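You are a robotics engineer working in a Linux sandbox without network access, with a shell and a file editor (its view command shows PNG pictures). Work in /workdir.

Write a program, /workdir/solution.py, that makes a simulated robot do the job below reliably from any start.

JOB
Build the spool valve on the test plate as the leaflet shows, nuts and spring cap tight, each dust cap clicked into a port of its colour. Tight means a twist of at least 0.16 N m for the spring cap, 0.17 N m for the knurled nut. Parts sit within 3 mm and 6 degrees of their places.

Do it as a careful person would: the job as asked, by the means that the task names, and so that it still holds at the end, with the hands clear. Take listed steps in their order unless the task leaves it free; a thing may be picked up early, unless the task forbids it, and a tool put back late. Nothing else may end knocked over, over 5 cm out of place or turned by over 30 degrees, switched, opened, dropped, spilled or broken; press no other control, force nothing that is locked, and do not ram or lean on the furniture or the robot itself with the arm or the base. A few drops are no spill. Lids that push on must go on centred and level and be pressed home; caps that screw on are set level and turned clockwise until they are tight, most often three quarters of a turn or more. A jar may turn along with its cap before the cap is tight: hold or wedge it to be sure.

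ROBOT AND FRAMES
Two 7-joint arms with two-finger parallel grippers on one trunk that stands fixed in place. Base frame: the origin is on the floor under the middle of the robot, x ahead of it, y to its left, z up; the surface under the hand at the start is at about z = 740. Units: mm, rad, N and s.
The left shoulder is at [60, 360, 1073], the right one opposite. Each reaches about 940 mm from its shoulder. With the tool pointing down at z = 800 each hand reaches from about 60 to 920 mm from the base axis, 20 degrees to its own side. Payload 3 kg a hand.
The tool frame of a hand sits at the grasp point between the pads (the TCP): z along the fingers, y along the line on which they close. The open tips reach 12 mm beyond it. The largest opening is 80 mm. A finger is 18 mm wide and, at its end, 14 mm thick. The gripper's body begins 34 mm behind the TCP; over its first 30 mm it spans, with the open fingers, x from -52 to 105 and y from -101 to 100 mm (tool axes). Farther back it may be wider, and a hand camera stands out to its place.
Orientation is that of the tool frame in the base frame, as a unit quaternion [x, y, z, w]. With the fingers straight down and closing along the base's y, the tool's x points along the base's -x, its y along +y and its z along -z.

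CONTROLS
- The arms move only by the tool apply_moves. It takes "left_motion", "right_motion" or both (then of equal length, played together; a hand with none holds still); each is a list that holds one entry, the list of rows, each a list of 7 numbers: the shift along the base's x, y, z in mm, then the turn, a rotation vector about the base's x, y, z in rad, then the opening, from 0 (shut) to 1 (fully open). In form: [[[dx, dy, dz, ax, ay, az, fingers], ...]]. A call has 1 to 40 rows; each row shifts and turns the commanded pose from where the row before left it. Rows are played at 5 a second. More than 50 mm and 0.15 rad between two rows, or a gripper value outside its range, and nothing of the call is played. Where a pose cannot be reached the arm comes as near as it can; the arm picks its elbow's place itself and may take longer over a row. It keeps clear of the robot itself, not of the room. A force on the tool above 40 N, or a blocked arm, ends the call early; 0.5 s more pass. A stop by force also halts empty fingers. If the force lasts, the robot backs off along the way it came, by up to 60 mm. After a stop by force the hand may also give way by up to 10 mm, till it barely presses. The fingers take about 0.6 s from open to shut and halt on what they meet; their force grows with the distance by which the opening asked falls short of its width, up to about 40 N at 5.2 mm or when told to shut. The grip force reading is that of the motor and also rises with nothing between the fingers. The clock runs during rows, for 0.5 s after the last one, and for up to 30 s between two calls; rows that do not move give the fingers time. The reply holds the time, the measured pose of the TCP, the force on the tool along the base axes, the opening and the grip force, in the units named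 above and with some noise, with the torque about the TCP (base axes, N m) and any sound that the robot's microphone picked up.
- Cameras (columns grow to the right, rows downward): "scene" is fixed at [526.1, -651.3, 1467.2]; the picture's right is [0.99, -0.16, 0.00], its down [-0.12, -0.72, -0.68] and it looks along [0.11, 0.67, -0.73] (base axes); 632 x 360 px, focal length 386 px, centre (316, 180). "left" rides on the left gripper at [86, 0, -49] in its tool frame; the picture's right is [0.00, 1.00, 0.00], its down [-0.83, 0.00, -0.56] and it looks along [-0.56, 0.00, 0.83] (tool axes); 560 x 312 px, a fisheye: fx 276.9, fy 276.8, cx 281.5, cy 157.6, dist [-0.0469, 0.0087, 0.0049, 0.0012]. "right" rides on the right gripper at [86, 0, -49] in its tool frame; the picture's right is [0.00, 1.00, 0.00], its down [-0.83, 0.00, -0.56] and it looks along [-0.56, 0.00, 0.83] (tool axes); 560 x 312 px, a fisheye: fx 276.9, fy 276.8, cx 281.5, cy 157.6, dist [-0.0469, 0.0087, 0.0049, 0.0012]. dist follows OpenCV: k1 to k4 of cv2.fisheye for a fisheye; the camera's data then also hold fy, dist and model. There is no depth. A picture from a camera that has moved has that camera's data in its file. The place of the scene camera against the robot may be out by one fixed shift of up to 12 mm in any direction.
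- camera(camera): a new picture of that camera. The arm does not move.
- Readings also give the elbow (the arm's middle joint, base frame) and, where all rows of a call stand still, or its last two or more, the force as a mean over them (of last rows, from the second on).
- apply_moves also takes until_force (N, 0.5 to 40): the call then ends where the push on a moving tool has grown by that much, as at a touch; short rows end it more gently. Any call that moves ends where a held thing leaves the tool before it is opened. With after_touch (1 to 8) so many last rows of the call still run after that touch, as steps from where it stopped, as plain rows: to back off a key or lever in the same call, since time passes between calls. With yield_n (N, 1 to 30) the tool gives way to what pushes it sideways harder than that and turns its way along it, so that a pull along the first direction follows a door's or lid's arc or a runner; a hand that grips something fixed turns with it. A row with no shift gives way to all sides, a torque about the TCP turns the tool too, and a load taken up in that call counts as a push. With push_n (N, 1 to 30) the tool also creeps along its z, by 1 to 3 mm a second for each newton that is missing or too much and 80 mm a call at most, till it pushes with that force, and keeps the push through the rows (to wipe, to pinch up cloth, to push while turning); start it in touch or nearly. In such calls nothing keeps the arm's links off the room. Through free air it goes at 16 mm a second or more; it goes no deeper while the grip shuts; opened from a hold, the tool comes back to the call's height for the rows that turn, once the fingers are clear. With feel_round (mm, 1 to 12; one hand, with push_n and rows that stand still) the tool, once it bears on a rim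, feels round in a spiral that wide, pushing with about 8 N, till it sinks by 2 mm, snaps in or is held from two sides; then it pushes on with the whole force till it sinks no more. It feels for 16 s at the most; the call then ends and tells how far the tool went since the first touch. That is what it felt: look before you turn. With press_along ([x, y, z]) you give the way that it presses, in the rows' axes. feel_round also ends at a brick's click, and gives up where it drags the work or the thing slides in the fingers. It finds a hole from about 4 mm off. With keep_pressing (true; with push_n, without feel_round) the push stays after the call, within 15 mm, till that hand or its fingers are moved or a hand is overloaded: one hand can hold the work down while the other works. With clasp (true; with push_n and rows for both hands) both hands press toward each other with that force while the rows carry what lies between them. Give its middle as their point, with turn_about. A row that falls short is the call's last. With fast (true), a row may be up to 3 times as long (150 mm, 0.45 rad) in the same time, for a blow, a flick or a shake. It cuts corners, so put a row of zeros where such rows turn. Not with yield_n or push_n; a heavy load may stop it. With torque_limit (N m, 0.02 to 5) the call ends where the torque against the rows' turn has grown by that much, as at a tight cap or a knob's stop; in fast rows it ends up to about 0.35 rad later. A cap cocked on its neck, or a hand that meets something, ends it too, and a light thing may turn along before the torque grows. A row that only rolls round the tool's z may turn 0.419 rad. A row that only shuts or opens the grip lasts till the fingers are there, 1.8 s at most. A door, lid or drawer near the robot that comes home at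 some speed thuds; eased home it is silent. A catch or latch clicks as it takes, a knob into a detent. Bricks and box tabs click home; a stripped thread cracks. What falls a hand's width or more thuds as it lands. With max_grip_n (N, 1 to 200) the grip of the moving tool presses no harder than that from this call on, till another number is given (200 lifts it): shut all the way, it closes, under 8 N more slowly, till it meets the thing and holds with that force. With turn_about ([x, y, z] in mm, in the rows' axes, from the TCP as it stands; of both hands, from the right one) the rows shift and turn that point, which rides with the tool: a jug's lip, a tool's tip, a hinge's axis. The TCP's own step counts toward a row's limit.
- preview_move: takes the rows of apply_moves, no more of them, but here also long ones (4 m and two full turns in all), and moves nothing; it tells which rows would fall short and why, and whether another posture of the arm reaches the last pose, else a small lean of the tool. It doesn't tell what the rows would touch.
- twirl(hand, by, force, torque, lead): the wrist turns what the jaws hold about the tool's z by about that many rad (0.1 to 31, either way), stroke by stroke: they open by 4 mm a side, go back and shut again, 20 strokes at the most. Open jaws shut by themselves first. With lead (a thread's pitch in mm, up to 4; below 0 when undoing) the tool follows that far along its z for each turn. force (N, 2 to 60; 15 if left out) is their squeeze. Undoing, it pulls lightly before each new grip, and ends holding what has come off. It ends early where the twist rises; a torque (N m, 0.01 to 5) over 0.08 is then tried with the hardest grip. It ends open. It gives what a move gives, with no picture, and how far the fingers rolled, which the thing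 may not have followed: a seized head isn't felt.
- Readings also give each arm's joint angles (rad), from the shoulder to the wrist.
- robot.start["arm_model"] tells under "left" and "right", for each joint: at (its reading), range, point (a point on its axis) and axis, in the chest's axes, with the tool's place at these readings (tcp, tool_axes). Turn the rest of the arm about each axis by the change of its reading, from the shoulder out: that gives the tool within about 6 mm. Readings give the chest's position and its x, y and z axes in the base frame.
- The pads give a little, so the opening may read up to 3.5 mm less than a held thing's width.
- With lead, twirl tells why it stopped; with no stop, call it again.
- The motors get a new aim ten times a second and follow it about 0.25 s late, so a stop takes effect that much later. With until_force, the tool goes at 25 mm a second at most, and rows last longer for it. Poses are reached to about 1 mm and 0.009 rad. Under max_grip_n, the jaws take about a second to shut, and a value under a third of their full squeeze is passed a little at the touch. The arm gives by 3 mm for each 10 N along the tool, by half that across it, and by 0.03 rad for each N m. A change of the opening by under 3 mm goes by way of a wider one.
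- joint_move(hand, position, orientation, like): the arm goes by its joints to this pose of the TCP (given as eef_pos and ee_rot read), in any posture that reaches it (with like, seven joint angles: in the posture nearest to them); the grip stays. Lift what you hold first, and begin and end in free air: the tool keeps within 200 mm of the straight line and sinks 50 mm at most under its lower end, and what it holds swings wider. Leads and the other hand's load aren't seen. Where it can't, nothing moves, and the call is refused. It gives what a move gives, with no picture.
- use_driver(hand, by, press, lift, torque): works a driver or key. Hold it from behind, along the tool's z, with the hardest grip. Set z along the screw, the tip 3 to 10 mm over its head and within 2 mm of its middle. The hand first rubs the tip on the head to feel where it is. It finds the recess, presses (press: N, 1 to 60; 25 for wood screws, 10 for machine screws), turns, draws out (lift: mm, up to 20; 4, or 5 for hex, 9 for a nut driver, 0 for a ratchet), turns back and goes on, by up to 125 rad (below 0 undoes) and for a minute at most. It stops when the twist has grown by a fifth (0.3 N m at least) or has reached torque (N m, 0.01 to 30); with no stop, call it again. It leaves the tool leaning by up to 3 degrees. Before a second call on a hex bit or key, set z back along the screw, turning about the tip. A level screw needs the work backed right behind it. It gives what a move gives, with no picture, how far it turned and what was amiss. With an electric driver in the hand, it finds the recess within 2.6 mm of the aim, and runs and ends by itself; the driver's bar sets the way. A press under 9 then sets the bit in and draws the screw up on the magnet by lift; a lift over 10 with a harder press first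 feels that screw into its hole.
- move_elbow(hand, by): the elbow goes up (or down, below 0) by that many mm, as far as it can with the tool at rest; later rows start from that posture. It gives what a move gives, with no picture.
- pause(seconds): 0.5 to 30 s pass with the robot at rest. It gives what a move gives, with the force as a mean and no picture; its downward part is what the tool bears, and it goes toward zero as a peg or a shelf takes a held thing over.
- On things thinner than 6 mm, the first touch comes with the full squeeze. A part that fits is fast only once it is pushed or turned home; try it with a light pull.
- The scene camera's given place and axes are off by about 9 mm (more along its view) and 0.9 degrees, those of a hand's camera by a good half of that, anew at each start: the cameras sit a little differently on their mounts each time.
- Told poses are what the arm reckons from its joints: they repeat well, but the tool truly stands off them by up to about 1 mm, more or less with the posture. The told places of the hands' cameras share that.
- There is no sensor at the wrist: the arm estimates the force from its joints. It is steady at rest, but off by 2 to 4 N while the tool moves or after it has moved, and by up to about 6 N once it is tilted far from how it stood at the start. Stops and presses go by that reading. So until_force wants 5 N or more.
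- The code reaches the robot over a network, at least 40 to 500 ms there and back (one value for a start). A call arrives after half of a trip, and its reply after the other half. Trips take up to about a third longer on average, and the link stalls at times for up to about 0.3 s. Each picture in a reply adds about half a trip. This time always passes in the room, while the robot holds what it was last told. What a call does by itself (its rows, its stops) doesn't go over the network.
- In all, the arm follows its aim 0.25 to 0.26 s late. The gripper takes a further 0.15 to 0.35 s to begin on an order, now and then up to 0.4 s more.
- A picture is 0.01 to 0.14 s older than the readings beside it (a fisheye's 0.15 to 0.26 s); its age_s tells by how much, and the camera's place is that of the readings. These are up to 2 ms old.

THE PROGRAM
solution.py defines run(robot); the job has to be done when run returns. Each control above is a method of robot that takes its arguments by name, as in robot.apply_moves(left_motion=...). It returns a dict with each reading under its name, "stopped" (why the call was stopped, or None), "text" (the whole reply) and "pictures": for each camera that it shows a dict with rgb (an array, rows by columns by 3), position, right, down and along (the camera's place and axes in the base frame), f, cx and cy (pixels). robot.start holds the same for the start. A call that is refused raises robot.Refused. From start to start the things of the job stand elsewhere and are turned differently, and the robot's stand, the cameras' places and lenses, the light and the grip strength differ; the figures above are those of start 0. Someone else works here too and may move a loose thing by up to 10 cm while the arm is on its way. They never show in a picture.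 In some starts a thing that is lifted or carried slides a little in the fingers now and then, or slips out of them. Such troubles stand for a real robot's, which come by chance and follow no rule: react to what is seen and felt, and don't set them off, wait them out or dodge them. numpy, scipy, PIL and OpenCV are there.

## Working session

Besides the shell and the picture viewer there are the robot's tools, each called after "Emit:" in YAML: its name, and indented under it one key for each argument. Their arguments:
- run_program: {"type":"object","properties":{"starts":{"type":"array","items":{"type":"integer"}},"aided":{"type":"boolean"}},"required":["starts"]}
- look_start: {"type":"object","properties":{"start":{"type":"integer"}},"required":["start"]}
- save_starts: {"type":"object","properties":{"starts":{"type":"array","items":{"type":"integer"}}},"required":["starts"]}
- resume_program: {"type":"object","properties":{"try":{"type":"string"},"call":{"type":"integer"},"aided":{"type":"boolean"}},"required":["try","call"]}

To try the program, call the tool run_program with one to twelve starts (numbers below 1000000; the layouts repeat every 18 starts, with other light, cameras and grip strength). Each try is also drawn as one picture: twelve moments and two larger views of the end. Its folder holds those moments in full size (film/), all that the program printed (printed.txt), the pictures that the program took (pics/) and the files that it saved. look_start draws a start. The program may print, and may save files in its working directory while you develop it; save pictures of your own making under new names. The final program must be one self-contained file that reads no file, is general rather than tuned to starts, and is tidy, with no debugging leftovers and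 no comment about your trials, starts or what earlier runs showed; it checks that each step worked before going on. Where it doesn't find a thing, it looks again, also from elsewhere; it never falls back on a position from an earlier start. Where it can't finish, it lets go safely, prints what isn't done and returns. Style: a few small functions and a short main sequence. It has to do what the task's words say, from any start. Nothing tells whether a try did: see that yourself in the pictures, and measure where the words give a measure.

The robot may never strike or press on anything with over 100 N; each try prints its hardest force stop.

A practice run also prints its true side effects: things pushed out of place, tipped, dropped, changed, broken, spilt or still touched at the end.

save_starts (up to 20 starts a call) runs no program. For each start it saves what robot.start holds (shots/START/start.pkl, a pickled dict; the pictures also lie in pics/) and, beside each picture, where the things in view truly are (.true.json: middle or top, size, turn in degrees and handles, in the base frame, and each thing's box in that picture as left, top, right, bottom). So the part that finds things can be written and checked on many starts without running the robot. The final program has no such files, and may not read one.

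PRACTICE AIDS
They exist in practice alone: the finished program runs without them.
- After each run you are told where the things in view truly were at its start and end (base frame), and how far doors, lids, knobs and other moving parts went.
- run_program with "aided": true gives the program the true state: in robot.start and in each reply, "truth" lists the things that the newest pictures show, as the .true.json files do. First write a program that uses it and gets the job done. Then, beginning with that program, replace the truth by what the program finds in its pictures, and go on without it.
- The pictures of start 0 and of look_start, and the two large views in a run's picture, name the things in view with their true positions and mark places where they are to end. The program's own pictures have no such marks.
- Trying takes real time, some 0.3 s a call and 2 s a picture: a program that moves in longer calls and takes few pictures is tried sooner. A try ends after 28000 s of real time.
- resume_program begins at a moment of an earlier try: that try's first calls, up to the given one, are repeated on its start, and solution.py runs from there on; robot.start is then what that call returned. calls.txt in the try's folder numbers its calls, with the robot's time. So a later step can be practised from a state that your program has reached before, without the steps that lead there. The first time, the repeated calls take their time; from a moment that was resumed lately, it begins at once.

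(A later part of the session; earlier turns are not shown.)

```bash
cd /workdir; cat src/a_shapes.py src/b_vision.py
```

```text
"""Build the spool valve on its test plate, with two arms and their hand cameras.

Lengths are in mm, yaw and pitch in degrees. The origin of a part is the middle of its foot; that of
the plate is the valve's axis on its top face, with the ports on the side of negative x.
"""
import contextlib
import functools
import itertools
import re
from collections import Counter, namedtuple

import cv2
import numpy as np
from scipy.optimize import least_squares
from scipy.spatial.transform import Rotation as Rot

TABLE = 740.0
UP = np.array([0.0, 0.0, 1.0])
RNG = np.random.default_rng(0)
cv2.setNumThreads(1)


class Trouble(Exception):
    """A step did not work."""


# ---------------------------------------------------------------- shapes

Solid = namedtuple('Solid', 'round mid half')
Kind = namedtuple('Kind', 'solids rings colour grip', defaults=(None,))


def cylinder(r, z0, z1, x=0, y=0):
    return Solid(True, np.array([x, y, (z0 + z1) / 2]), np.array([r, r, (z1 - z0) / 2]))


def box(x0, x1, y0, y1, z0, z1):
    low, high = np.sort([[x0, y0, z0], [x1, y1, z1]], axis=0)
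    return Solid(False, (low + high) / 2, (high - low) / 2)


PORTS = [('red', 75), ('yellow', 25), ('yellow', -25), ('green', -75)]
PORT_X, STUD_Y = -70, 58
DUST_CAP = [cylinder(9.7, 9, 22), cylinder(5.7, 0, 9)]

# Rings are further round edges (x, y, z, r); grip is the height of the TCP over the foot.
KINDS = {
    'plate': Kind([box(-97.4, 37.4, -104.7, 104.7, -25, 0), box(-41, -19, -127, 127, -25, -19)]
                  + [cylinder(4, 0, 19, 0, y) for y in (STUD_Y, -STUD_Y)]
                  + [cylinder(5, -19, -16, -30, y) for y in (116, -116)],
                  [(PORT_X, y, 0, 13.45) for _, y in PORTS], 'slate'),
    'leaflet': Kind([box(0, 150, -210, 210, 0, 328)], [], 'table'),
    'walls': Kind([box(-500, 600, 625, 700, -25, 900), box(455, 600, -700, 700, -25, 900)], [], None),
    'holder': Kind([box(-25, 25, -100, 100, 0, 20)], [], 'white'),
    'body': Kind([box(-22, 22, -22, 22, 8, 68), box(-22, 22, -72, 72, 0, 8), cylinder(17.7, 68, 77.5)],
                 [(0, STUD_Y, 8, 4.3), (0, -STUD_Y, 8, 4.3), (0, 0, 78, 14.5)], 'blue', 60),
    'nut': Kind([cylinder(12.2, 4, 16), cylinder(9, 0, 4)], [(0, 0, 16, 4.2)], 'brass', 17.5),
    'sleeve': Kind([cylinder(13.8, 0.5, 87.5)], [(0, 0, 88, 11.5)], 'bronze', 88),
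    'spool': Kind([cylinder(11, 1, 99)], [(0, 0, 100, 5)] + [(0, 0, z, 11) for z in (24, 32, 62, 70, 78, 84)],
                  'polished', 101),
    'seat': Kind([cylinder(14.4, 0, 11), cylinder(6.3, 11, 18.5)], [], 'black', 14.5),
    'spring': Kind([cylinder(9.9, 0.5, 25.7)], [(0, 0, 26, 7)], 'wire', 22),
    'cap': Kind([cylinder(21.5, 0, 68)], [(0, 0, 0, 18)], 'matt', 62),
    'red': Kind(DUST_CAP, [], 'red', 25),
    'yellow': Kind(DUST_CAP, [], 'yellow', 25),
    'green': Kind(DUST_CAP, [], 'green', 25),
}


def turned(yaw, pitch=0):
    return Rot.from_euler('ZY', np.stack(np.broadcast_arrays(yaw, pitch), -1), degrees=True)


def circle(n):
    a = np.arange(n) * 2 * np.pi / n
    return np.stack([np.cos(a), np.sin(a), 0 * a], -1)


def skin(solid, gap):
    """Points all over the surface of a solid, about gap apart."""
    counts = np.ceil(2 * solid.half / gap).astype(int) + 1
    grid = np.stack(np.meshgrid(*[np.linspace(-1, 1, n) for n in counts]), -1).reshape(-1, 3)
    grid = grid[np.abs(grid).max(1) == 1]
    if solid.round:
        grid[:, :2] *= (np.abs(grid[:, :2]).max(1) / (np.hypot(*grid.T[:2]) + 1e-9))[:, None]
    return solid.mid + grid * solid.half


@functools.cache
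def kind_skin(kind, gap):
    return np.vstack([skin(solid, gap) for solid in KINDS[kind].solids])


class Thing:
    """Solids at a place."""

    def __init__(self, kind, pos, rot=Rot.identity(), solids=None):
        self.kind, self.pos, self.rot = kind, np.array(pos, float), rot
        self.solids = solids or KINDS[kind].solids
        self.axes = rot.as_matrix()
        self.height = max(s.mid[2] + s.half[2] for s in self.solids)
        self.width = 2 * self.solids[0].half[0]
        self.middle = self.world(UP * self.height / 2)
        self.extent = max(np.linalg.norm(np.abs(s.mid - UP * self.height / 2) + s.half) for s in self.solids)
        self.upright = self.axes[2, 2] > 0.995
        self.yaw = np.degrees(np.arctan2(-self.axes[0, 1], self.axes[1, 1]))

    def world(self, points):
        return np.asarray(points, float) @ self.axes.T + self.pos

    def local(self, points):
        return (points - self.pos) @ self.axes

    def skin(self, gap=8):
        return self.world(kind_skin(self.kind, gap))

    def distance(self, points):
        """Distance of the points from the surface, below 0 inside."""
        points, least = self.local(points), np.inf
        for s in self.solids:
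            x, y, z = np.moveaxis(np.abs(points - s.mid), -1, 0)
            side = [np.hypot(x, y) - s.half[0]] if s.round else [x - s.half[0], y - s.half[1]]
            d = np.array(side + [z - s.half[2]])
            least = np.minimum(least, np.sqrt((np.maximum(d, 0) ** 2).sum(0)) + np.minimum(d.max(0), 0))
        return least

    def outline(self, eye):
        """Points on the edges that are seen from the eye, and the edges' directions."""
        lines, rings = [], [(np.array(ring[:3]), ring[3]) for ring in KINDS[self.kind].rings]
        for s in self.solids:
            up, to_eye = UP * s.half[2], self.local(eye) - s.mid
            if s.round:
                rings += [(s.mid + up, s.half[0]), (s.mid - up, s.half[0])]
                aside = np.arccos(min(1, s.half[0] / np.hypot(*to_eye[:2])))
                for a in np.arctan2(to_eye[1], to_eye[0]) + np.array([aside, -aside]):
                    lines.append((s.mid + s.half * [np.cos(a), np.sin(a), 0], up))
            else:
                for k, signs in itertools.product(range(3), itertools.product((1, -1), repeat=2)):
                    lines.append((s.mid + s.half * np.insert(signs, k, 0), s.half * np.eye(3)[k]))
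        points, ways = [], []
        for mid, half in lines:
            n = int(np.clip(np.linalg.norm(half), 2, 24))
            points.append(mid + np.outer((2 * np.arange(n) + 1) / n - 1, half))
            ways.append(np.tile(half / np.linalg.norm(half), (n, 1)))
        for mid, r in rings:
            unit = circle(int(np.clip(3 * r, 16, 44)))
            points.append(mid + r * unit)
            ways.append(np.cross(UP, unit))
        points, ways = self.world(np.vstack(points)), np.vstack(ways) @ self.axes.T
        seen = ~hidden(points, eye, [self], -0.15)
        return points[seen], ways[seen]


def without(things, thing):
    return [t for t in things if t is not thing]


def turns_matter(thing):
    """Whether the thing looks different when it is turned about the vertical."""
    return not thing.solids[0].round or abs(thing.axes[2, 2]) < 0.995


def hidden(points, eye, things, margin=1.0):
    """Whether the line from each point to the eye runs through one of the things."""
    length = np.linalg.norm(eye - points, axis=1)
    ways = (eye - points) / length[:, None]
    blocked = np.zeros(len(points), bool)
    for thing in things:
        along, todo = np.full(len(points), 0.7 + 2 * max(margin, 0)), np.flatnonzero(~blocked)
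        for _ in range(30):
            d = thing.distance(points[todo] + ways[todo] * along[todo, None])
            blocked[todo[d < margin]] = True
            along[todo] += np.maximum(d, 1.5)
            todo = todo[(d >= margin) & (along[todo] < length[todo])]
            if not len(todo):
                break
    return blocked


def fingers(opening):
    """The solids of the two fingers, in the tool frame."""
    w = opening / 2
    return [box(-x, x, side * (w + y0), side * (w + y1), z0, z1) for side in (1, -1)
            for x, y0, y1, z0, z1 in ((9, 0, 14, -7, 12), (10, 2, 22, -20, -7), (11, 8, 28, -36, -20))]


# ---------------------------------------------------------------- vision

# Middle and spread of log brightness, log(red / green) and log(green / blue), against the table's.
COLOURS = {
    'slate': ([-0.55, -0.08, -0.17], [0.50, 0.05, 0.06]),
    'white': ([0.32, -0.04, -0.08], [0.28, 0.05, 0.05]), 'blue': ([-0.80, -0.42, -0.56], [0.90, 0.28, 0.28]),
    'brass': ([-0.40, 0.17, 0.36], [0.80, 0.09, 0.18]), 'bronze': ([-0.65, 0.21, 0.44], [0.70, 0.10, 0.15]),
    'black': ([-1.30, -0.06, -0.14], [0.55, 0.08, 0.10]), 'polished': ([-0.40, 0.02, 0.07], [0.45, 0.05, 0.05]),
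    'wire': ([-0.40, -0.03, -0.07], [0.90, 0.05, 0.05]), 'matt': ([0.05, -0.06, -0.13], [0.50, 0.05, 0.06]),
    'red': ([-0.55, 0.85, -0.06], [0.80, 0.38, 0.20]), 'yellow': ([-0.25, 0.16, 0.92], [0.80, 0.14, 0.38]),
    'green': ([-0.50, -0.68, 0.33], [0.80, 0.38, 0.25]), 'table': ([0.00, 0.00, 0.00], [0.80, 0.04, 0.05]),
}


class View:
    """A picture of a hand's fisheye camera."""

    def __init__(self, picture, arm, opening):
        self.picture, self.arm, self.cache, self.novel = picture, arm, {}, 1
        self.fingers = Thing('fingers', arm.pos, arm.rot, fingers(opening))
        log = np.log(cv2.GaussianBlur(picture['rgb'].astype(np.float32), (0, 0), 0.6) + 8)
        self.tones = np.dstack([log.mean(2), log[..., 0] - log[..., 1], log[..., 1] - log[..., 2]])
        self.size = np.array(log.shape[1::-1])
        self.lens = self.within(np.stack(np.meshgrid(*map(np.arange, self.size)), -1))
        self.mount(arm.mount)

    def mount(self, error):
        """Set the camera's place to the told one, corrected by a shift and a turn in its own axes."""
        u, _, v = np.linalg.svd(np.array([self.picture[k] for k in ('right', 'down', 'along')]).T)
        self.eye = self.picture['position'] + u @ v @ error[:3]
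        self.axes = u @ v @ Rot.from_rotvec(error[3:]).as_matrix()

    def project(self, points):
        p = self.picture
        x, y, z = np.moveaxis(((points - self.eye) @ self.axes).astype(points.dtype), -1, 0)
        r = np.sqrt(x * x + y * y) + 1e-6
        angle = np.arctan2(r, z)
        k, a2 = [float(k) for k in p['dist']], angle * angle
        scale = angle * (1 + a2 * (k[0] + a2 * (k[1] + a2 * (k[2] + a2 * k[3])))) / r
        return np.stack([float(p['f']) * scale * x + float(p['cx']), float(p['fy']) * scale * y + float(p['cy'])], -1)

    def within(self, pixels):
        return ((pixels > 3) & (pixels < self.size - 4)).all(-1) & (np.hypot(*(pixels - self.size / 2).T).T < 285)

    def likeness(self, colour):
        """How much each pixel is of that colour, from 0 to 1."""
        if colour == 'other':
            return 1 - self.likeness('table')
        if colour not in self.cache:
            middle, spread = np.float32(COLOURS[colour])
            alike = 1 / (1 + (((self.tones - self.arm.tone - middle) / spread) ** 2).sum(2) ** 3)
            if colour == 'wire':
                rough = cv2.GaussianBlur(np.hypot(*self.slopes(0.7))[..., 0], (0, 0), 2)
                alike *= np.minimum(1, rough / 0.08)
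            alike *= 1 if colour == 'table' else self.novel
            self.cache[colour] = np.maximum(alike, self.likeness('wire')) if colour == 'polished' else alike
        return self.cache[colour]

    def compare(self, first, parts):
        """From now on, see parts only where these were or where the first picture from here was different."""
        new, old, window = cv2.blur(self.tones, (3, 3)), cv2.blur(first.tones, (3, 3)), np.ones((5, 5))
        new -= np.median(new - old, axis=(0, 1))
        change = np.maximum(new - cv2.dilate(old, window), cv2.erode(old, window) - new)
        change = (change / np.float32([0.15, 0.05, 0.05])).max(2)
        self.novel = np.clip(cv2.dilate(change, window) + ~self.clear_of(parts), 0.1, 1)

    def slopes(self, blur):
        smooth = cv2.GaussianBlur(self.tones, (0, 0), blur)
        return [cv2.Sobel(smooth, -1, *way, ksize=1, scale=blur) for way in ((1, 0), (0, 1))]

    def clear_of(self, things):
        """Which pixels show none of the things."""
        mask = np.zeros(self.tones.shape[:2], np.uint8)
        for thing in things:
            for s in thing.solids:
                cuts = int(s.half[1] // 30) + 1
                slab = skin(s._replace(half=s.half / [1, cuts, 1] + 1.5), max(6, s.half.max() / 6))
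                for y in (2 * np.arange(cuts) + 1 - cuts) * s.half[1] / cuts:
                    pixels = self.project(np.maximum(thing.world(slab + [0, y, 0]), [-np.inf, -np.inf, TABLE]))
                    cv2.fillConvexPoly(mask, cv2.convexHull(np.round(pixels).astype(np.int32)), 1)
        return cv2.dilate(mask, np.ones((5, 5))) == 0

    def free(self, known):
        """How much each pixel tells about things not yet known: little where it shows a known one."""
        return np.float32((self.lens & self.clear_of([self.fingers])) * np.maximum(self.clear_of(known), 0.15))


def sample(image, pixels):
    return cv2.remap(image, pixels.astype(np.float32), None, cv2.INTER_LINEAR)


def probes(kind, up):
    """Groups of points in and round a thing whose axis points up by that much.
    Each has a colour, and how much that colour speaks for the thing there."""
    thing, colour = Thing(kind, [0, 0, 0]), KINDS[kind].colour
    r, top, main = thing.width / 2, thing.height, thing.solids[0]
    axis = np.outer([0.2, 0.4, 0.6, 0.8], UP * top)
    inner = np.vstack([main.mid + circle(5) * r * 0.6, main.mid + UP * main.half * [[0.6], [-0.6]]])
    outer = np.vstack([circle(4) * (r + 7) + UP * top * 0.9, circle(5) * (r + 7) + UP * top * 0.3])
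    if kind == 'plate':
        ports = [(circle(4) * 10.5 + [PORT_X, y, 0], name, 0.2) for name, y in PORTS]
        return ports + [(np.array([[x, y, 0] for x in (-90, -45, 25) for y in (-92, 0, 92)]), colour, 0.4)]
    if kind == 'leaflet':
        sheet = np.array([[0, y, z] for y in (-206, -195, -170, 170, 195, 206) for z in (4, 15, 45)])
        front = np.array([[-0.8 * d, y, -0.6 * d] for y in (-190, 0, 190) for d in (5, 15, 45)])
        end = np.array([[0, y, z] for y in (214, 225, 250) for z in (5, 20)])
        middle = np.array([[0, y, z] for y in (-120, -40, 40, 120) for z in (10, 40, 80)])
        return [(sheet, colour, -1.2), (middle, colour, -0.7), (front, colour, 0.7),
                (end, colour, 0.35), (end * [1, -1, 1], colour, 0.35)]
    if kind in ('holder', 'body'):
        flat = thing.solids[kind == 'body']
        sides = np.array([[x, y, 1] for x in (-1, 1) for y in (-1, -0.75, 0, 0.75, 1)])
        ends = [flat.half * [0, y, 1] + [0, y * d, 0] for y in (-1, 1) for d in (4, 12, 25)]
        inner = np.vstack([axis[1:], flat.mid + sides * (flat.half - [6, 4, 0])])
        outer = flat.mid + np.vstack([sides * (flat.half + [8, -7, 0]), ends])
    elif kind == 'cap' and abs(up) > 0.7:
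        inner, colour = np.vstack([circle(5) * 14, [0, 0, 0]]) + UP * top * (up > 0), colour if up > 0 else 'black'
    elif kind == 'cap':
        knurl = np.array([[-20, y, z] for y in (-9, 0, 9) for z in (47, 53, 59)])
        plain = knurl - UP * 38
        return [(np.vstack([knurl, plain]), colour, 1), (outer, colour, -0.6),
                (knurl, 'wire', 0.5), (plain, 'wire', -0.5)]
    elif kind == 'sleeve':
        inner = np.vstack([axis, circle(3) * 12.5 + UP * 82])
    elif kind == 'spool':
        inner = np.array([[0, y, z] for y in (-8, 0, 8) for z in (4, 27, 50, 73, 96)])
        return [(inner, colour, 0.9), (outer, colour, -0.5), (UP[None] * 100, 'green', 0.6)]
    groups = [(inner, colour, 1), (outer, colour, -0.7)]
    if kind in ('cap', 'spring'):
        groups += [(circle(8) * (r + 25) + UP * top / 2, 'other', -0.7)]
    return groups


def colour_score(groups, places, axes, views, masks):
    """How well the colours of the pictures suit the groups of probes at each of these poses."""
    score = 0
    for points, colour, weight in groups:
        points = np.float32(points @ axes.transpose(0, 2, 1) + places[:, None])
        alike, seen = (0, 0.12) if weight > 0 else (0.01, 0.01)
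        for view, mask in zip(views, masks):
            pixels, trust = view.project(points), np.minimum(1, 300 / np.linalg.norm(places - view.eye, axis=1)) ** 2
            free = sample(mask, pixels)
            alike = alike + trust * (free ** 3 * sample(view.likeness(colour), pixels)).mean(1)
            seen = seen + trust * free.mean(1)
        score = score + weight * alike / seen
    return score


def showing(thing, views, others):
    """How much the pictures have the thing's colours where it should be in sight, from 0 to 1."""
    alike, total = 0, 0.01
    for view, (points, colour, weight) in itertools.product(views, probes(thing.kind, thing.axes[2, 2])):
        points = thing.world(points)
        points = points[view.within(view.project(points)) & ~hidden(points, view.eye, [view.fingers, *others])]
        if weight > 0 and len(points):
            alike += weight * sample(view.likeness(colour), view.project(points)[None]).mean()
            total += weight
    return alike / total


def edge_score(thing, views, others, blur):
    """A function that tells how well the pictures' edges suit the thing, after each of many small motions."""
    edges = []
    for view in views:
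        points, ways = thing.outline(view.eye)
        pixels = view.project(points)
        across = (view.project(points + 0.1 * ways) - pixels)[:, ::-1] * [1, -1]
        seen = view.within(pixels) & ~hidden(points, view.eye, [view.fingers, *others])
        if seen.sum() > 8:
            across = across[seen] / (np.linalg.norm(across[seen], axis=1, keepdims=True) + 1e-9)
            edges.append((view, view.slopes(blur), points[seen] - thing.middle, np.float32(across)))

    def score(shifts, turns=np.eye(3)[None]):
        found = []
        for view, slopes, points, across in edges:
            pixels = view.project(np.float32(points @ turns.transpose(0, 2, 1) + (thing.middle + shifts)[:, None]))
            dx, dy = (sample(image, pixels) for image in slopes)
            slope = np.linalg.norm(dx * across[:, :1] + dy * across[:, 1:], axis=2)
            found.append(slope / (slope + 0.15))
        return np.hstack(found).mean(1) if found else np.zeros(len(shifts))
    return score


def motions(shift=(0, 0, 0), turn=(0, 0, 0), axes=np.eye(3)):
    """Rows of shift and turn along these axes: the motions that a fit may try, each by about that much."""
    rows = np.zeros((6, 6))
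    rows[:3, :3], rows[3:, 3:] = (axes * shift).T, (axes * np.radians(turn)).T
    return rows[rows.any(1)]


def fit(thing, views, moves, others=(), stay=0.004):
    """Move the thing till its edges lie on those of the pictures, at a cost for going far; gives it and the score."""
    others = [t for t in others if t.distance(thing.middle) < 300]
    count, spread, gone = len(moves), np.eye(len(moves)), 0
    sizes = np.linalg.norm(moves * np.repeat([1, max(thing.height, np.ptp(thing.skin(), axis=0).max()) / 2], 3), axis=1)
    for blur in (2, 1.2, 0.7):
        score, mean = edge_score(thing, views, others, blur), np.zeros(count)
        for step in range(5):
            tries = np.vstack([mean, RNG.multivariate_normal(mean, spread, (40 if step else 80) * count)])
            motion = tries @ moves
            scores = score(motion[:, :3], Rot.from_rotvec(motion[:, 3:]).as_matrix())
            best = tries[np.argsort(stay * ((gone + tries) ** 2).sum(1) - scores)[:6 * count]]
            spread = 0.5 * np.cov(best.T) + 0.5 * (best - mean).T @ (best - mean) / len(best)
            mean = best[:3 * count].mean(0)
        shift, turn = (mean @ moves)[:3], Rot.from_rotvec((mean @ moves)[3:])
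        thing = Thing(thing.kind, thing.middle + shift + turn.apply(thing.pos - thing.middle), turn * thing.rot)
        gone, spread = gone + mean, 2 * spread + np.diag(np.minimum(1, 0.3 * blur / sizes) ** 2)
    return thing, scores.max()


def sighting(thing, views, others, shift):
    """The thing as the pictures show it, within about that shift of where it is expected, or None."""
    seen, edges = fit(thing, views, motions(shift, [0, 0, 2 * turns_matter(thing)]), others)
    trace('   sighting', thing.kind, seen.pos - thing.pos, 'edges', edges, 'colour', showing(seen, views, others))  #dev
    return seen if edges + showing(seen, views, others) > 0.65 else None


def rests(kind):
    """The ways a thing can rest, as its pitch and the height of its origin or, on its side, of its middle."""
    thing = Thing(kind, [0, 0, 0])
    fixed = {'plate': [(0, 25)], 'holder': [(0, 0)], 'leaflet': [(36, 1)]}
    overturned = [] if kind in ('sleeve', 'spring') else [(180, thing.height)]
    leaning = [(pitch, thing.width / 2 + thing.height / 6) for pitch in (70, 110) if thing.height > 60]
    leaning += {'seat': [(137, 11)], 'nut': [(51, 12)]}.get(kind, [])
    return fixed.get(kind, [(0, 0), (90, thing.width / 2)] + overturned + leaning)


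def ground(places, known):
    """The height of what a thing would stand on at these places."""
    heights = np.full(len(places), TABLE)
    for thing in known:
        if thing.kind in ('plate', 'holder', 'body') and thing.upright:
            for s in thing.solids:
                over = (np.abs(thing.local(places) - s.mid)[:, :2] < s.half[:2] + (3 if s.round else 0)).all(1)
                heights = np.maximum(heights, over * thing.world(s.mid + s.half * UP)[2])
    return heights


def score_of(option):
    return option[0]


def unsupported(thing, known):
    """By how much, beyond what may be error, the thing hangs in the air or sticks in something."""
    points = thing.skin(4)
    gap = min([points[:, 2].min() - TABLE] + [other.distance(points).min() for other in known])
    return max(0, abs(gap) - 1.5)


def guesses(kind, rest, views, masks, known, area):
    """The few distinct poses in the area that suit the colours best, as (score, thing)."""
    (pitch, lift), groups = rest, probes(kind, np.cos(np.radians(rest[0])))
    middle = Thing(kind, [0, 0, 0]).middle
    large, sideways = kind in ('plate', 'leaflet', 'holder'), 0 < pitch < 180 and kind != 'leaflet'

    def rate(spots):
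        axes = turned(spots[:, 2], pitch).as_matrix()
        places = np.c_[spots[:, :2], ground(spots, known) + lift] - axes @ middle * sideways
        room = np.min([t.distance(places + axes @ middle) for t in known] + [np.full(len(spots), 99)], axis=0)
        return colour_score(groups, places, axes, views, masks) - (room < 5), places

    turn = 45 if kind == 'leaflet' else 360
    low, high = np.c_[area, [-turn, turn]]
    spots = RNG.uniform(low, high, (int(np.clip(np.prod((high - low)[:2]) / 40, 400, 15000)), 3))
    spots, found = spots[np.argsort(-rate(spots)[0])], []
    while len(found) < (6 if large else 4) and len(spots):
        best = spots[0]
        spots = spots[np.linalg.norm((spots - best)[:, :2], axis=1) > 30]
        for size in (30, 20, 12, 8, 5, 3, 1.5)[2 * (not large):]:
            steps = RNG.normal(0, size, (150, 3)) * [1, 1, 3 if sideways else 0.3 if large else 0.8]
            near = np.clip(np.vstack([best, best + steps]), low, high)
            scores, places = rate(near)
            best = near[scores.argmax()]
        found.append((scores.max(), Thing(kind, places[scores.argmax()], turned(best[2], pitch))))
    return sorted(found, key=score_of, reverse=True)


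def nearest_views(thing, views, count=5):
    views = [v for v in views if v.within(v.project(thing.middle))]
    return sorted(views, key=lambda v: np.linalg.norm(v.eye - thing.middle))[:count]


def around(point, radius):
    return point[:2] + np.array([[-radius], [radius]])


def swung(thing, angle):
    """The thing, turned about the vertical through its middle."""
    return Thing(thing.kind, thing.middle + turned(angle).apply(thing.pos - thing.middle), turned(angle) * thing.rot)


def find(kind, views, known, masks, area, close=False):
    """Poses that the pictures suggest for a thing of this kind in the area, as (score, thing), the best first.
    In close pictures, it is tried at all headings and also propped up at a slant."""
    def rated(colour, start, slant):
        turn = [slant * (kind == 'body'), slant, 7 * turns_matter(start) or slant]
        moves = motions([2, 2, slant / 3], turn, turned(start.yaw).as_matrix())
        thing, edges = fit(start, nearest_views(start, views), moves, known, 0)
        fitted = colour_score(probes(kind, thing.axes[2, 2]), thing.pos[None], thing.axes[None], views, masks)[0]
        detail('   option', kind, rest[0], thing.middle, round(thing.yaw), round((colour + fitted) / 4, 2), round(edges, 2), slant, np.degrees(np.arccos(thing.axes[2, 2].clip(-1, 1))).round())  #dev
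        dot_due = (kind == 'spool') * thing.axes[2, 2]
        doubt = 0.05 * bool(slant) + 0.03 * unsupported(thing, known) + 0.08 * dot_due
        return (colour + fitted) / 4 + edges - doubt, thing

    found = []
    for view in views:
        view.cache.clear()
    for rest in rests(kind):
        options = guesses(kind, rest, views, masks, known, area)
        if kind in ('plate', 'leaflet'):
            return [option for option in options if option[0] > 0.45]
        (most, best), slant = options[0], 6 * (rest[0] in (70, 110))
        options = [(colour, guess) for colour, guess in options if colour > max(0.2, 0.7 * most)]
        if close and options and turns_matter(best):
            options += [(most, swung(best, angle)) for angle in range(45, 360, 45)]
        options = sorted((rated(colour, guess, slant) for colour, guess in options), key=score_of, reverse=True)
        found += options + [rated(most, thing, 12) for _, thing in options[:2] if close]
        found.sort(key=score_of, reverse=True)
        if found and found[0][0] > 0.6:
            area = around(found[0][1].middle, 60)
    return [option for option in found if option[0] > 0.42]


def ring_pixel(view, centre):
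    """Where the middle of the port's ring that lies near this point is in the picture, or None."""
    steps = np.arange(-70, 71) / 2
    grid = np.dstack([*np.meshgrid(steps, steps), np.zeros((141, 141))])
    tones = sample(view.tones, view.project(centre + grid)) - view.arm.tone - COLOURS['slate'][0]
    outside = np.float32(np.linalg.norm(grid[37:-37, 37:-37], axis=2) - 13.45)
    match = cv2.matchTemplate(np.float32(np.hypot(tones[..., 1], tones[..., 2])), np.clip(-outside, -1, 1),
                              cv2.TM_CCOEFF_NORMED, mask=np.float32(np.abs(outside) < 3))
    match = np.nan_to_num(match, posinf=0)
    weights = np.maximum(match - match.max() + 0.04, 0)
    centre = centre + np.tensordot(weights, grid[33:-33, 33:-33], 2) / weights.sum()
    if match.max() > 0.85 and view.within(view.project(centre + 16 * circle(8))).all():
        return view.project(centre)
    return None
```

```bash
cd /workdir; cat src/c_arm.py src/d_cell.py
```

```text
# ---------------------------------------------------------------- arms

class Pose(namedtuple('Pose', 'pos yaw pitch')):
    """A pose of the TCP with the fingers closing level. At yaw 0 the camera is on the robot's side;
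    a pitch above 0 lowers it."""

    @property
    def rot(self):
        return turned(self.yaw, 180 - self.pitch)

    @property
    def possible(self):
        return -56 < self.pitch < 46

    def shifted(self, by):
        return self._replace(pos=self.pos + by)

    def at_height(self, z):
        return self.shifted(UP * (z - self.pos[2]))


def from_hand(hand, held):
    """Where a thing is that is given in the tool frame of a pose or an arm."""
    return Thing(held.kind, hand.pos + hand.rot.apply(held.pos), hand.rot * held.rot)


def in_hand(hand, thing):
    return Thing(thing.kind, hand.rot.inv().apply(thing.pos - hand.pos), hand.rot.inv() * thing.rot)


def squarely(held):
    """Whether the fingers have the thing across its width, so that they cannot turn it as they shut."""
    x, y, z = np.abs(held.axes[1])
    return z < 0.1 and (held.solids[0].round or min(x, y) < 0.1)


def opening_for(held):
    """The opening in which the fingers go past the thing."""
    x, y, z = held.skin(3).T
    between = (np.abs(x) < 11) & (np.abs(z + 4) < 16)
    return min(80, 9 + round(held.width if squarely(held) else 2 * np.abs(y[between]).max(initial=0)))


def profile(corners, half_width):
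    """Points on a surface that runs through these corners (x, z) and is that wide to either side."""
    line = np.vstack([np.linspace(a, b, int(np.hypot(*np.subtract(a, b)) // 8) + 2)
                      for a, b in zip(corners, corners[1:])])
    return np.array([[x, y, z] for x, z in line for y in np.linspace(-half_width, half_width, half_width // 4 + 2)])


PALM = profile([(-31, -100), (-18, -34), (18, -34), (31, -100)], 101)
SIDE_BOX = profile([(-53, -85), (-53, -44), (-29, -44)], 16)
CAMERA = profile([(30, -95), (72, -76), (75, -57), (93, -47), (111, -70)], 13)
FLANGE = np.vstack([circle(32) * 45 - UP * z for z in (105, 125, 150)])
GRIPPER = np.vstack([PALM, SIDE_BOX, CAMERA, FLANGE])
HIGH = 990


@functools.cache
def hand_skin(opening):
    return np.vstack([GRIPPER] + [skin(s, 5) for s in fingers(opening)])


def wrap(angle, middle=0):
    return (angle - middle + 180) % 360 - 180 + middle


class Arm:
    """One arm, with its camera's calibration and the thing that it holds."""

    def __init__(self, cell, name, side):
        self.cell, self.name, self.side = cell, name, side
        self.shoulder = np.array([60, 360 * side, 1073])
        self.home = Pose(np.array([400.0, 390 * side, 1060]), 0, 0)
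        self.mount, self.tone, self.plate = np.zeros(6), None, None
        self.opening, self.held = 80, None

    def read(self, name):
        return np.array(self.cell.reading[f'{self.name}_{name}'], float)

    @property
    def pos(self):
        return self.read('eef_pos')

    @property
    def rot(self):
        return Rot.from_quat(self.read('ee_rot'))

    @property
    def pose(self):
        x, y, z = self.rot.as_matrix().T
        return Pose(self.pos, np.degrees(np.arctan2(-y[0], y[1])), np.degrees(np.arctan2(-x[2], -z[2])))

    def roll(self, pose):
        """How far the last joint stands from the middle of its range, which is 164 degrees either way."""
        x, y, _ = pose.pos - self.shoulder
        return wrap(pose.yaw - np.degrees(np.arctan2(y, x)) + 45 * self.side)

    def wrist(self, pose):
        along = pose.rot.apply(UP)
        flange = pose.pos - 207 * along
        back = np.cross(along, np.cross(self.shoulder - flange, along))
        return flange + 88 * back / np.linalg.norm(back)

    def spare_reach(self, pose):
        return 712 - np.linalg.norm(self.wrist(pose) - self.shoulder)

    def within_reach(self, pose):
        inward = (self.shoulder - pose.pos) * [1, 1, 0]
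        return pose.shifted(inward / np.linalg.norm(inward) * 1.1 * max(0, 25 - self.spare_reach(pose)))

    def strain(self, pose):
        """By about how many degrees the tool leans farther out than the forearm; the wrist bends little that way."""
        reach = (self.wrist(pose) - self.shoulder) * [1, 1, 0]
        length = np.linalg.norm(reach)
        return max(0, np.degrees(np.arcsin(pose.rot.apply(UP) @ reach / length)) - (length - 330) / 8)

    def effort(self, pose):
        """What speaks against working in this pose; infinite where the arm cannot."""
        spare = min(self.spare_reach(pose), self.spare_reach(pose.shifted(UP * 90)))
        roll, across = abs(self.roll(pose)), np.linalg.norm((pose.pos - self.home.pos * [1, -1, 1])[:2])
        if spare < 3 or roll > 156 or across < 270 or self.strain(pose) > 21:
            return np.inf
        return ((roll / 110) ** 4 + (roll / 150) ** 2 + max(0, 1 - spare / 50) + self.strain(pose) / 12
                + max(0, -self.side * pose.pos[1]) / 200 + 3 * (spare < 8))

    def gaps(self, pose, opening, things, held=None):
        """How near the hand, the wrist and what the hand holds come to the table and to each of the things."""
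        points = pose.pos + pose.rot.apply(np.vstack([hand_skin(opening)] + ([held.skin()] if held else [])))
        wrist = self.wrist(pose)
        bulge = 0.45 * np.cross(pose.rot.apply(UP), wrist - pose.pos)
        forearm = wrist + np.vstack([bulge, np.outer([0, 0.1, 0.2, 0.3], self.shoulder + 150 * UP - wrist)])
        gaps = [points[:, 2].min() - TABLE + 1]
        for thing in things:
            close = points[np.linalg.norm(points - thing.middle, axis=1) < thing.extent + 40]
            gaps.append(min(thing.distance(close).min(initial=40), thing.distance(forearm).min() - 95))
        return np.array(gaps)

    def between(self, start, goal, count):
        """Poses on the straight way, with the yaw turning the way that the last joint can."""
        turn = wrap(goal.yaw - start.yaw, self.roll(goal) - self.roll(start))
        shift, tilt = goal.pos - start.pos, goal.pitch - start.pitch
        return [Pose(start.pos + shift * t, start.yaw + turn * t, start.pitch + tilt * t)
                for t in np.arange(1, count + 1) / count]

    def rows(self, goals, step=48, at_least=1, angle=8):
        """Rows that lead from the measured pose through the goals."""
        rows, pose, rot = [], self.pose, self.rot
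        for goal in goals:
            end = self.between(pose, goal, 1)[0]
            turn = np.hypot(end.yaw - pose.yaw, end.pitch - pose.pitch)
            count = int(np.ceil(max(np.linalg.norm(goal.pos - pose.pos) / step, turn / angle, at_least)))
            for after in self.between(pose, goal, count):
                row = np.r_[after.pos - pose.pos, (after.rot * rot.inv()).as_rotvec()]
                cuts = int(np.linalg.norm(row[3:]) // 0.149) + 1
                rows += [[*row / cuts, self.opening / 80]] * cuts
                pose, rot = after, after.rot
        return rows

    def play(self, rows, **options):
        """Play the rows; gives why they were stopped, or None."""
        for first in range(0, len(rows), 40):
            motion = {f'{self.name}_motion': [np.array(rows[first:first + 40], float).tolist()]}
            if self.cell.call('apply_moves', **motion, **options)['stopped']:
                break
        return self.cell.reading['stopped']

    def move(self, *goals, step=48):
        stopped = self.play(self.rows(goals, step))
        if stopped or np.linalg.norm(self.pos - goals[-1].pos) > 12:
            raise Trouble(f'the {self.name} arm did not get to {goals[-1].pos.round()}: {stopped}')

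    def settle(self, goal):
        for _ in range(4):
            if np.linalg.norm((self.pos - goal.pos) * [1, 1, 0.5]) > 0.35 or abs(wrap(self.pose.yaw - goal.yaw)) > 0.3:
                self.move(goal, step=15)

    def free_height(self, pose, low, margin):
        """The lowest height of the pose, from that one up, at which the table is clear and all else that far away."""
        opening = round(max(self.opening, float(self.read('grip_width'))))
        for z in np.arange(low, 1150, 13):
            table, *others = self.gaps(pose.at_height(z), opening, self.cell.things, self.held)
            if table > 9.5 and all(gap > margin for gap in others):
                return z
        raise Trouble(f'there is no free way for the {self.name} arm')

    def route(self, *corners):
        """Poses through the corners, over what is in the way. A part stays low, so that it cannot fall far."""
        way = [corners[0]]
        for corner in corners[1:]:
            length = np.linalg.norm((corner.pos - way[-1].pos)[:2]) + 2 * abs(self.roll(corner) - self.roll(way[-1]))
            way += self.between(way[-1], corner, int(length // (20 if self.held else 45)) + 1)
        heights = [self.free_height(pose, TABLE + 9 - from_hand(pose.at_height(0), self.held).skin()[:, 2].min(), 13)
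                   if self.held else self.free_height(pose, max(880, pose.pos[2]), 22) for pose in way]
        return [pose.at_height(max(heights[max(0, k - 1):k + 2])) for k, pose in enumerate(way)]

    def carry(self, goal):
        """Take the held part to the goal, round things rather than over them."""
        if not self.lift():
            raise Trouble(f'the {self.held.kind} does not come along')
        bends = [goal.shifted(by) for by in np.vstack([circle(7) * 100, circle(7) * -200])]
        routes = [self.route(self.pose, bend, goal) for bend in [goal] + [b for b in bends if self.effort(b) < np.inf]]
        lowest = min(pose.pos[2] for route in routes for pose in route)
        self.move(*min(routes, key=lambda route: sum(pose.pos[2] - lowest + 10 for pose in route)), goal, step=22)

    def travel(self, goal):
        """Take the empty hand to the goal. It goes by the joints, high up, since that keeps the elbow on top."""
        if self.pos[2] < HIGH - 5:
            self.move(*self.route(self.pose, self.pose._replace(pos=np.maximum(self.pos, [520, -np.inf, HIGH]))))
        over = goal.at_height(max(HIGH, goal.pos[2]))
        x, y, _ = over.pos - 207 * over.rot.apply(UP) - self.shoulder
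        out, last = np.hypot(x, y) - 540, np.radians(self.side * self.roll(over) - 45)
        posture = [-self.side * np.arctan2(y, x), out / 330, 0, 2.2 - out / 390, 0, 1, last]
        with contextlib.suppress(Trouble):
            self.cell.call('joint_move', hand=self.name, position=over.pos.tolist(),
                           orientation=over.rot.as_quat().tolist(), like=np.array(posture).tolist())
        self.move(*self.route(self.pose, goal.at_height(max(self.pos[2], goal.pos[2]))), goal)

    def descend(self, depth, force, step=2.0):
        """Go straight down, at most that far; gives whether something was in the way."""
        count = max(1, int(np.ceil(depth / step)))
        return bool(self.play([[0, 0, -depth / count, 0, 0, 0, self.opening / 80]] * count, until_force=force))

    def lift(self):
        """Pull lightly at the held part; gives whether it comes along."""
        return self.holding() and not self.play([[0, 0, 3, 0, 0, 0, 0]] * 3, until_force=15) and self.holding()

    def rise(self, height):
        self.move(self.pose.shifted(UP * 9), step=5)
        self.move(self.pose.shifted(UP * (height - 9)), step=30)

    def holding(self):
        """Whether the fingers stand as far apart as the held thing is wide."""
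        width = self.read('grip_width')
        return abs(width - self.held.width + 0.7) < 3 if squarely(self.held) else width > 8

    def grip(self, opening, force=200):
        self.opening = opening
        self.play([[0] * 6 + [opening / 80]], max_grip_n=force)

    def look(self):
        self.cell.call('pause', seconds=0.5)
        picture = self.cell.robot.camera(camera=self.name)
        self.cell.record(self, picture)  #dev
        return View(picture['pictures'][self.name], self, self.read('grip_width'))

    def aim(self, target, yaw, pitch, distance):
        """The pose in which the camera sees the target in the middle of its picture."""
        pose = Pose(target, yaw, pitch)
        return pose.shifted(-pose.rot.apply(np.array([86, 0, -49]) + np.array([-0.563, 0, 0.827]) * distance))


# ---------------------------------------------------------------- what stands where

PARTS = ['body', 'sleeve', 'red', 'green', 'yellow', 'yellow', 'cap', 'spool', 'nut', 'nut', 'seat', 'spring']

# Areas to search, as two corners: in the base frame for the plate, and from the plate for the rest.
WITHIN_REACH = np.array([[400, -400], [900, 400]])
BENCH, BEHIND = np.array([[-370, -580], [260, 580]]), np.array([[60, -400], [400, 400]])


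class Cell:
    """The robot and what is known of the things before it."""

    def __init__(self, robot):
        self.robot, self.reading = robot, robot.start
        self.arms = [Arm(self, 'left', 1), Arm(self, 'right', -1)]
        self.fixed, self.loose, self.first_views = [], [], []
        self.clicked, self.failures = False, 0

    @property
    def things(self):
        return self.fixed + self.loose

    @property
    def plate(self):
        return self.fixed[0]

    @property
    def missing(self):
        known = Counter(thing.kind for thing in self.things + [arm.held for arm in self.arms] if thing)
        return list((Counter(['leaflet', 'holder'] + PARTS) - known).elements())

    def call(self, control, **arguments):
        try:
            self.reading = getattr(self.robot, control)(**arguments)
        except self.robot.Refused as refusal:
            raise Trouble(f'{control} was refused: {refusal}') from refusal
        self.clicked |= bool(re.search('heard:.*(snap|click)', self.reading['text']))
        self.logcall(control, arguments)  #dev
        return self.reading

    def move_both(self, *goals):
        count = max(len(arm.rows([goal])) for arm, goal in zip(self.arms, goals))
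        self.call('apply_moves', **{f'{arm.name}_motion': [np.array(arm.rows([goal], at_least=count)).tolist()]
                                    for arm, goal in zip(self.arms, goals)})

    def use(self, arm):
        """Send every other arm home, out of this one's way."""
        for other in without(self.arms, arm):
            if np.linalg.norm(other.pos - other.home.pos) > 30:
                other.travel(other.home)


def overview(cell, shift=0):
    """Pictures of the whole table from high above it."""
    views = []
    for arm in cell.arms:
        arm.opening = 80
        arm.move(arm.pose.shifted(UP * max(0, 1010 - arm.pos[2])))
    stations = [((450, 340, 0, -10), (450, -110, 0, -10)), ((690, 340, -15, -8), (690, -110, 0, -8)),
                ((690, 110, 0, -8), (690, -370, 15, -8)), ((450, 110, 0, -10), (450, -370, 0, -10)),
                ((735, 330, -75, -5), (735, -360, 75, -5))]
    for pair in stations:
        cell.move_both(*[Pose(np.array([x - shift, y - shift * 0.3, 990]), yaw + shift * 0.3, pitch)
                         for x, y, yaw, pitch in pair])
        views += [arm.look() for arm in cell.arms]
    cell.use(None)
    return views


def table_tone(views):
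    grid = np.dstack(np.meshgrid(np.arange(380, 800, 10), np.arange(-450, 420, 10))).reshape(1, -1, 2)
    grid = np.insert(np.float32(grid), 2, TABLE, axis=2)
    return np.median(np.vstack([sample(v.tones, v.project(grid))[v.within(v.project(grid))] for v in views]), axis=0)


def calibrate(arm, plate, views):
    """Work out how the camera sits on the hand, and where this arm has the plate, from the ports' rings."""
    cell, rings = arm.cell, np.array([[PORT_X, y, 0] for _, y in PORTS])
    cell.use(arm)
    for yaw, pitch, distance in ((0, -24, 200), (0, 12, 240), (50, 0, 220), (-45, 0, 220), (-95, -5, 220)):
        arm.travel(arm.within_reach(arm.aim(plate.world([-55, 0, 0]), plate.yaw + yaw * arm.side, pitch, distance)))
        views.append(arm.look())
    own = [v for v in views if v.arm is arm]

    def posed(x):
        arm.mount = x[:6] * np.repeat([1, 0.01], 3)
        arm.plate = Thing('plate', x[6:9], turned(x[9]))
        for view in own:
            view.mount(arm.mount)
        return arm.plate

    def errors(x):
        centres = posed(x).world(rings)
        misses = [(view.project(centres[k]) - pixel) * np.linalg.norm(centres[k] - view.eye) / 250
                  for view, k, pixel in seen]
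        return np.concatenate(misses + [x[:6] * np.repeat([0.1, 0.5], 3)])

    x = np.r_[np.zeros(6), plate.pos, plate.yaw]
    for _ in range(2):
        seen = [(v, k, ring_pixel(v, centre)) for k, centre in enumerate(posed(x).world(rings)) for v in own]
        seen = [sighting for sighting in seen if sighting[2] is not None]
        if len(seen) < 10:
            raise Trouble(f'the {arm.name} camera does not see the ports')
        solved = least_squares(errors, x, loss='soft_l1', f_scale=0.4)
        x = solved.x
        trace('calibrated', arm.name, len(seen), x, solved.fun[:-6].std())  #dev
    posed(x)


def views_of(cell, point, arm=None):
    """Pictures of a place from close by and from several sides."""
    arm, views = arm or min(cell.arms, key=lambda arm: np.linalg.norm(arm.shoulder - point)), []
    outward = np.degrees(np.arctan2(*(point - arm.shoulder)[1::-1]))
    cell.use(arm)
    for turn in (60, -40, -140):
        poses = [arm.within_reach(arm.aim(point, outward + turn * arm.side, 0, far)) for far in (160, 200, 250, 300)]
        poses = [pose for pose in poses if arm.gaps(pose, 80, cell.things).min() > 25]
        if poses:
            arm.travel(poses[0])
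            views.append(arm.look())
    return views


def free_masks(views, known, fallen):
    """The views' masks for a search. Once a part may have fallen, the plate's top and the flange are searched too."""
    known = [thing for thing in known if thing.kind != 'walls']
    fittings = {'plate': KINDS['plate'].solids[1:] + [cylinder(13.5, -1, 0, PORT_X, y) for _, y in PORTS],
                'body': KINDS['body'].solids[::2]}
    return [view.free([Thing(t.kind, t.pos, t.rot, fallen and fittings.get(t.kind)) for t in known]) for view in views]


def examine(cell, part):
    """Tell from close by how a loose part rests, if it is there at all."""
    views = views_of(cell, part.middle)
    cell.loose.remove(part)
    masks = free_masks(views, cell.things, True)
    found = find(part.kind, views, cell.things, masks, around(part.middle, 45), close=True)
    if found:
        cell.loose.append(found[0][1])
        cell.compare('examined', found[0][1], 'score', found[0][0], 'next', [(round(s, 2), round(t.axes[2, 2], 1), round(t.yaw)) for s, t in found[1:] if (t.rot * found[0][1].rot.inv()).magnitude() > 0.3][:2])  #dev
    else: trace('examined nothing', part.kind, part.middle)  #dev


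def locate_missing(cell, views, earlier=None):
    """Find what is missing in these pictures. Parts get a close look unless they plainly stand as expected."""
    doubtful = []
    for kind in cell.missing:
        area = cell.plate.pos[:2] + (BEHIND if kind == 'leaflet' else BENCH)
        found = find(kind, views, cell.things, free_masks(views, cell.things, earlier is not None), area)
        if found:
            score, thing = found[0]
            (cell.loose if kind in PARTS else cell.fixed).append(thing)
            plain = all(rival.upright for near, rival in found if near > score - 0.06)
            moved = earlier is not None and all(np.linalg.norm(old.pos - thing.pos) > 6 for old in earlier)
            doubtful += [thing] * (kind in PARTS and (moved or not plain))
            cell.compare('found', thing, score, plain, moved)  #dev
    for part in doubtful:
        examine(cell, part)


def survey(cell):
    """Find the plate, calibrate both cameras on it, and find everything else."""
    views = []
    for shift in (0, 60):
        views += overview(cell, shift)
        for arm in cell.arms:
            arm.tone = table_tone([v for v in views if v.arm is arm])
        found = find('plate', views, [], free_masks(views, [], False), WITHIN_REACH)
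        if found:
            break
    else:
        raise Trouble('the plate is not to be seen')
    cell.fixed, cell.first_views = [found[0][1]], list(views)
    for arm in cell.arms:
        calibrate(arm, cell.plate, views)
    place, rot = np.mean([arm.plate.pos for arm in cell.arms], axis=0), cell.arms[0].plate.rot
    cell.fixed = [Thing('plate', place, rot), Thing('walls', place, rot)]
    locate_missing(cell, views)


def take_stock(cell):
    """While something is missing, look over the table again, and then from elsewhere, and find all parts anew."""
    earlier, views = list(cell.loose), []
    for shift in (0, 60):
        if cell.missing:
            cell.use(None)
            views += overview(cell, shift)
            for view, first in zip(views, cell.first_views):
                view.compare(first, earlier)
            cell.loose.clear()
            locate_missing(cell, views, earlier)
```

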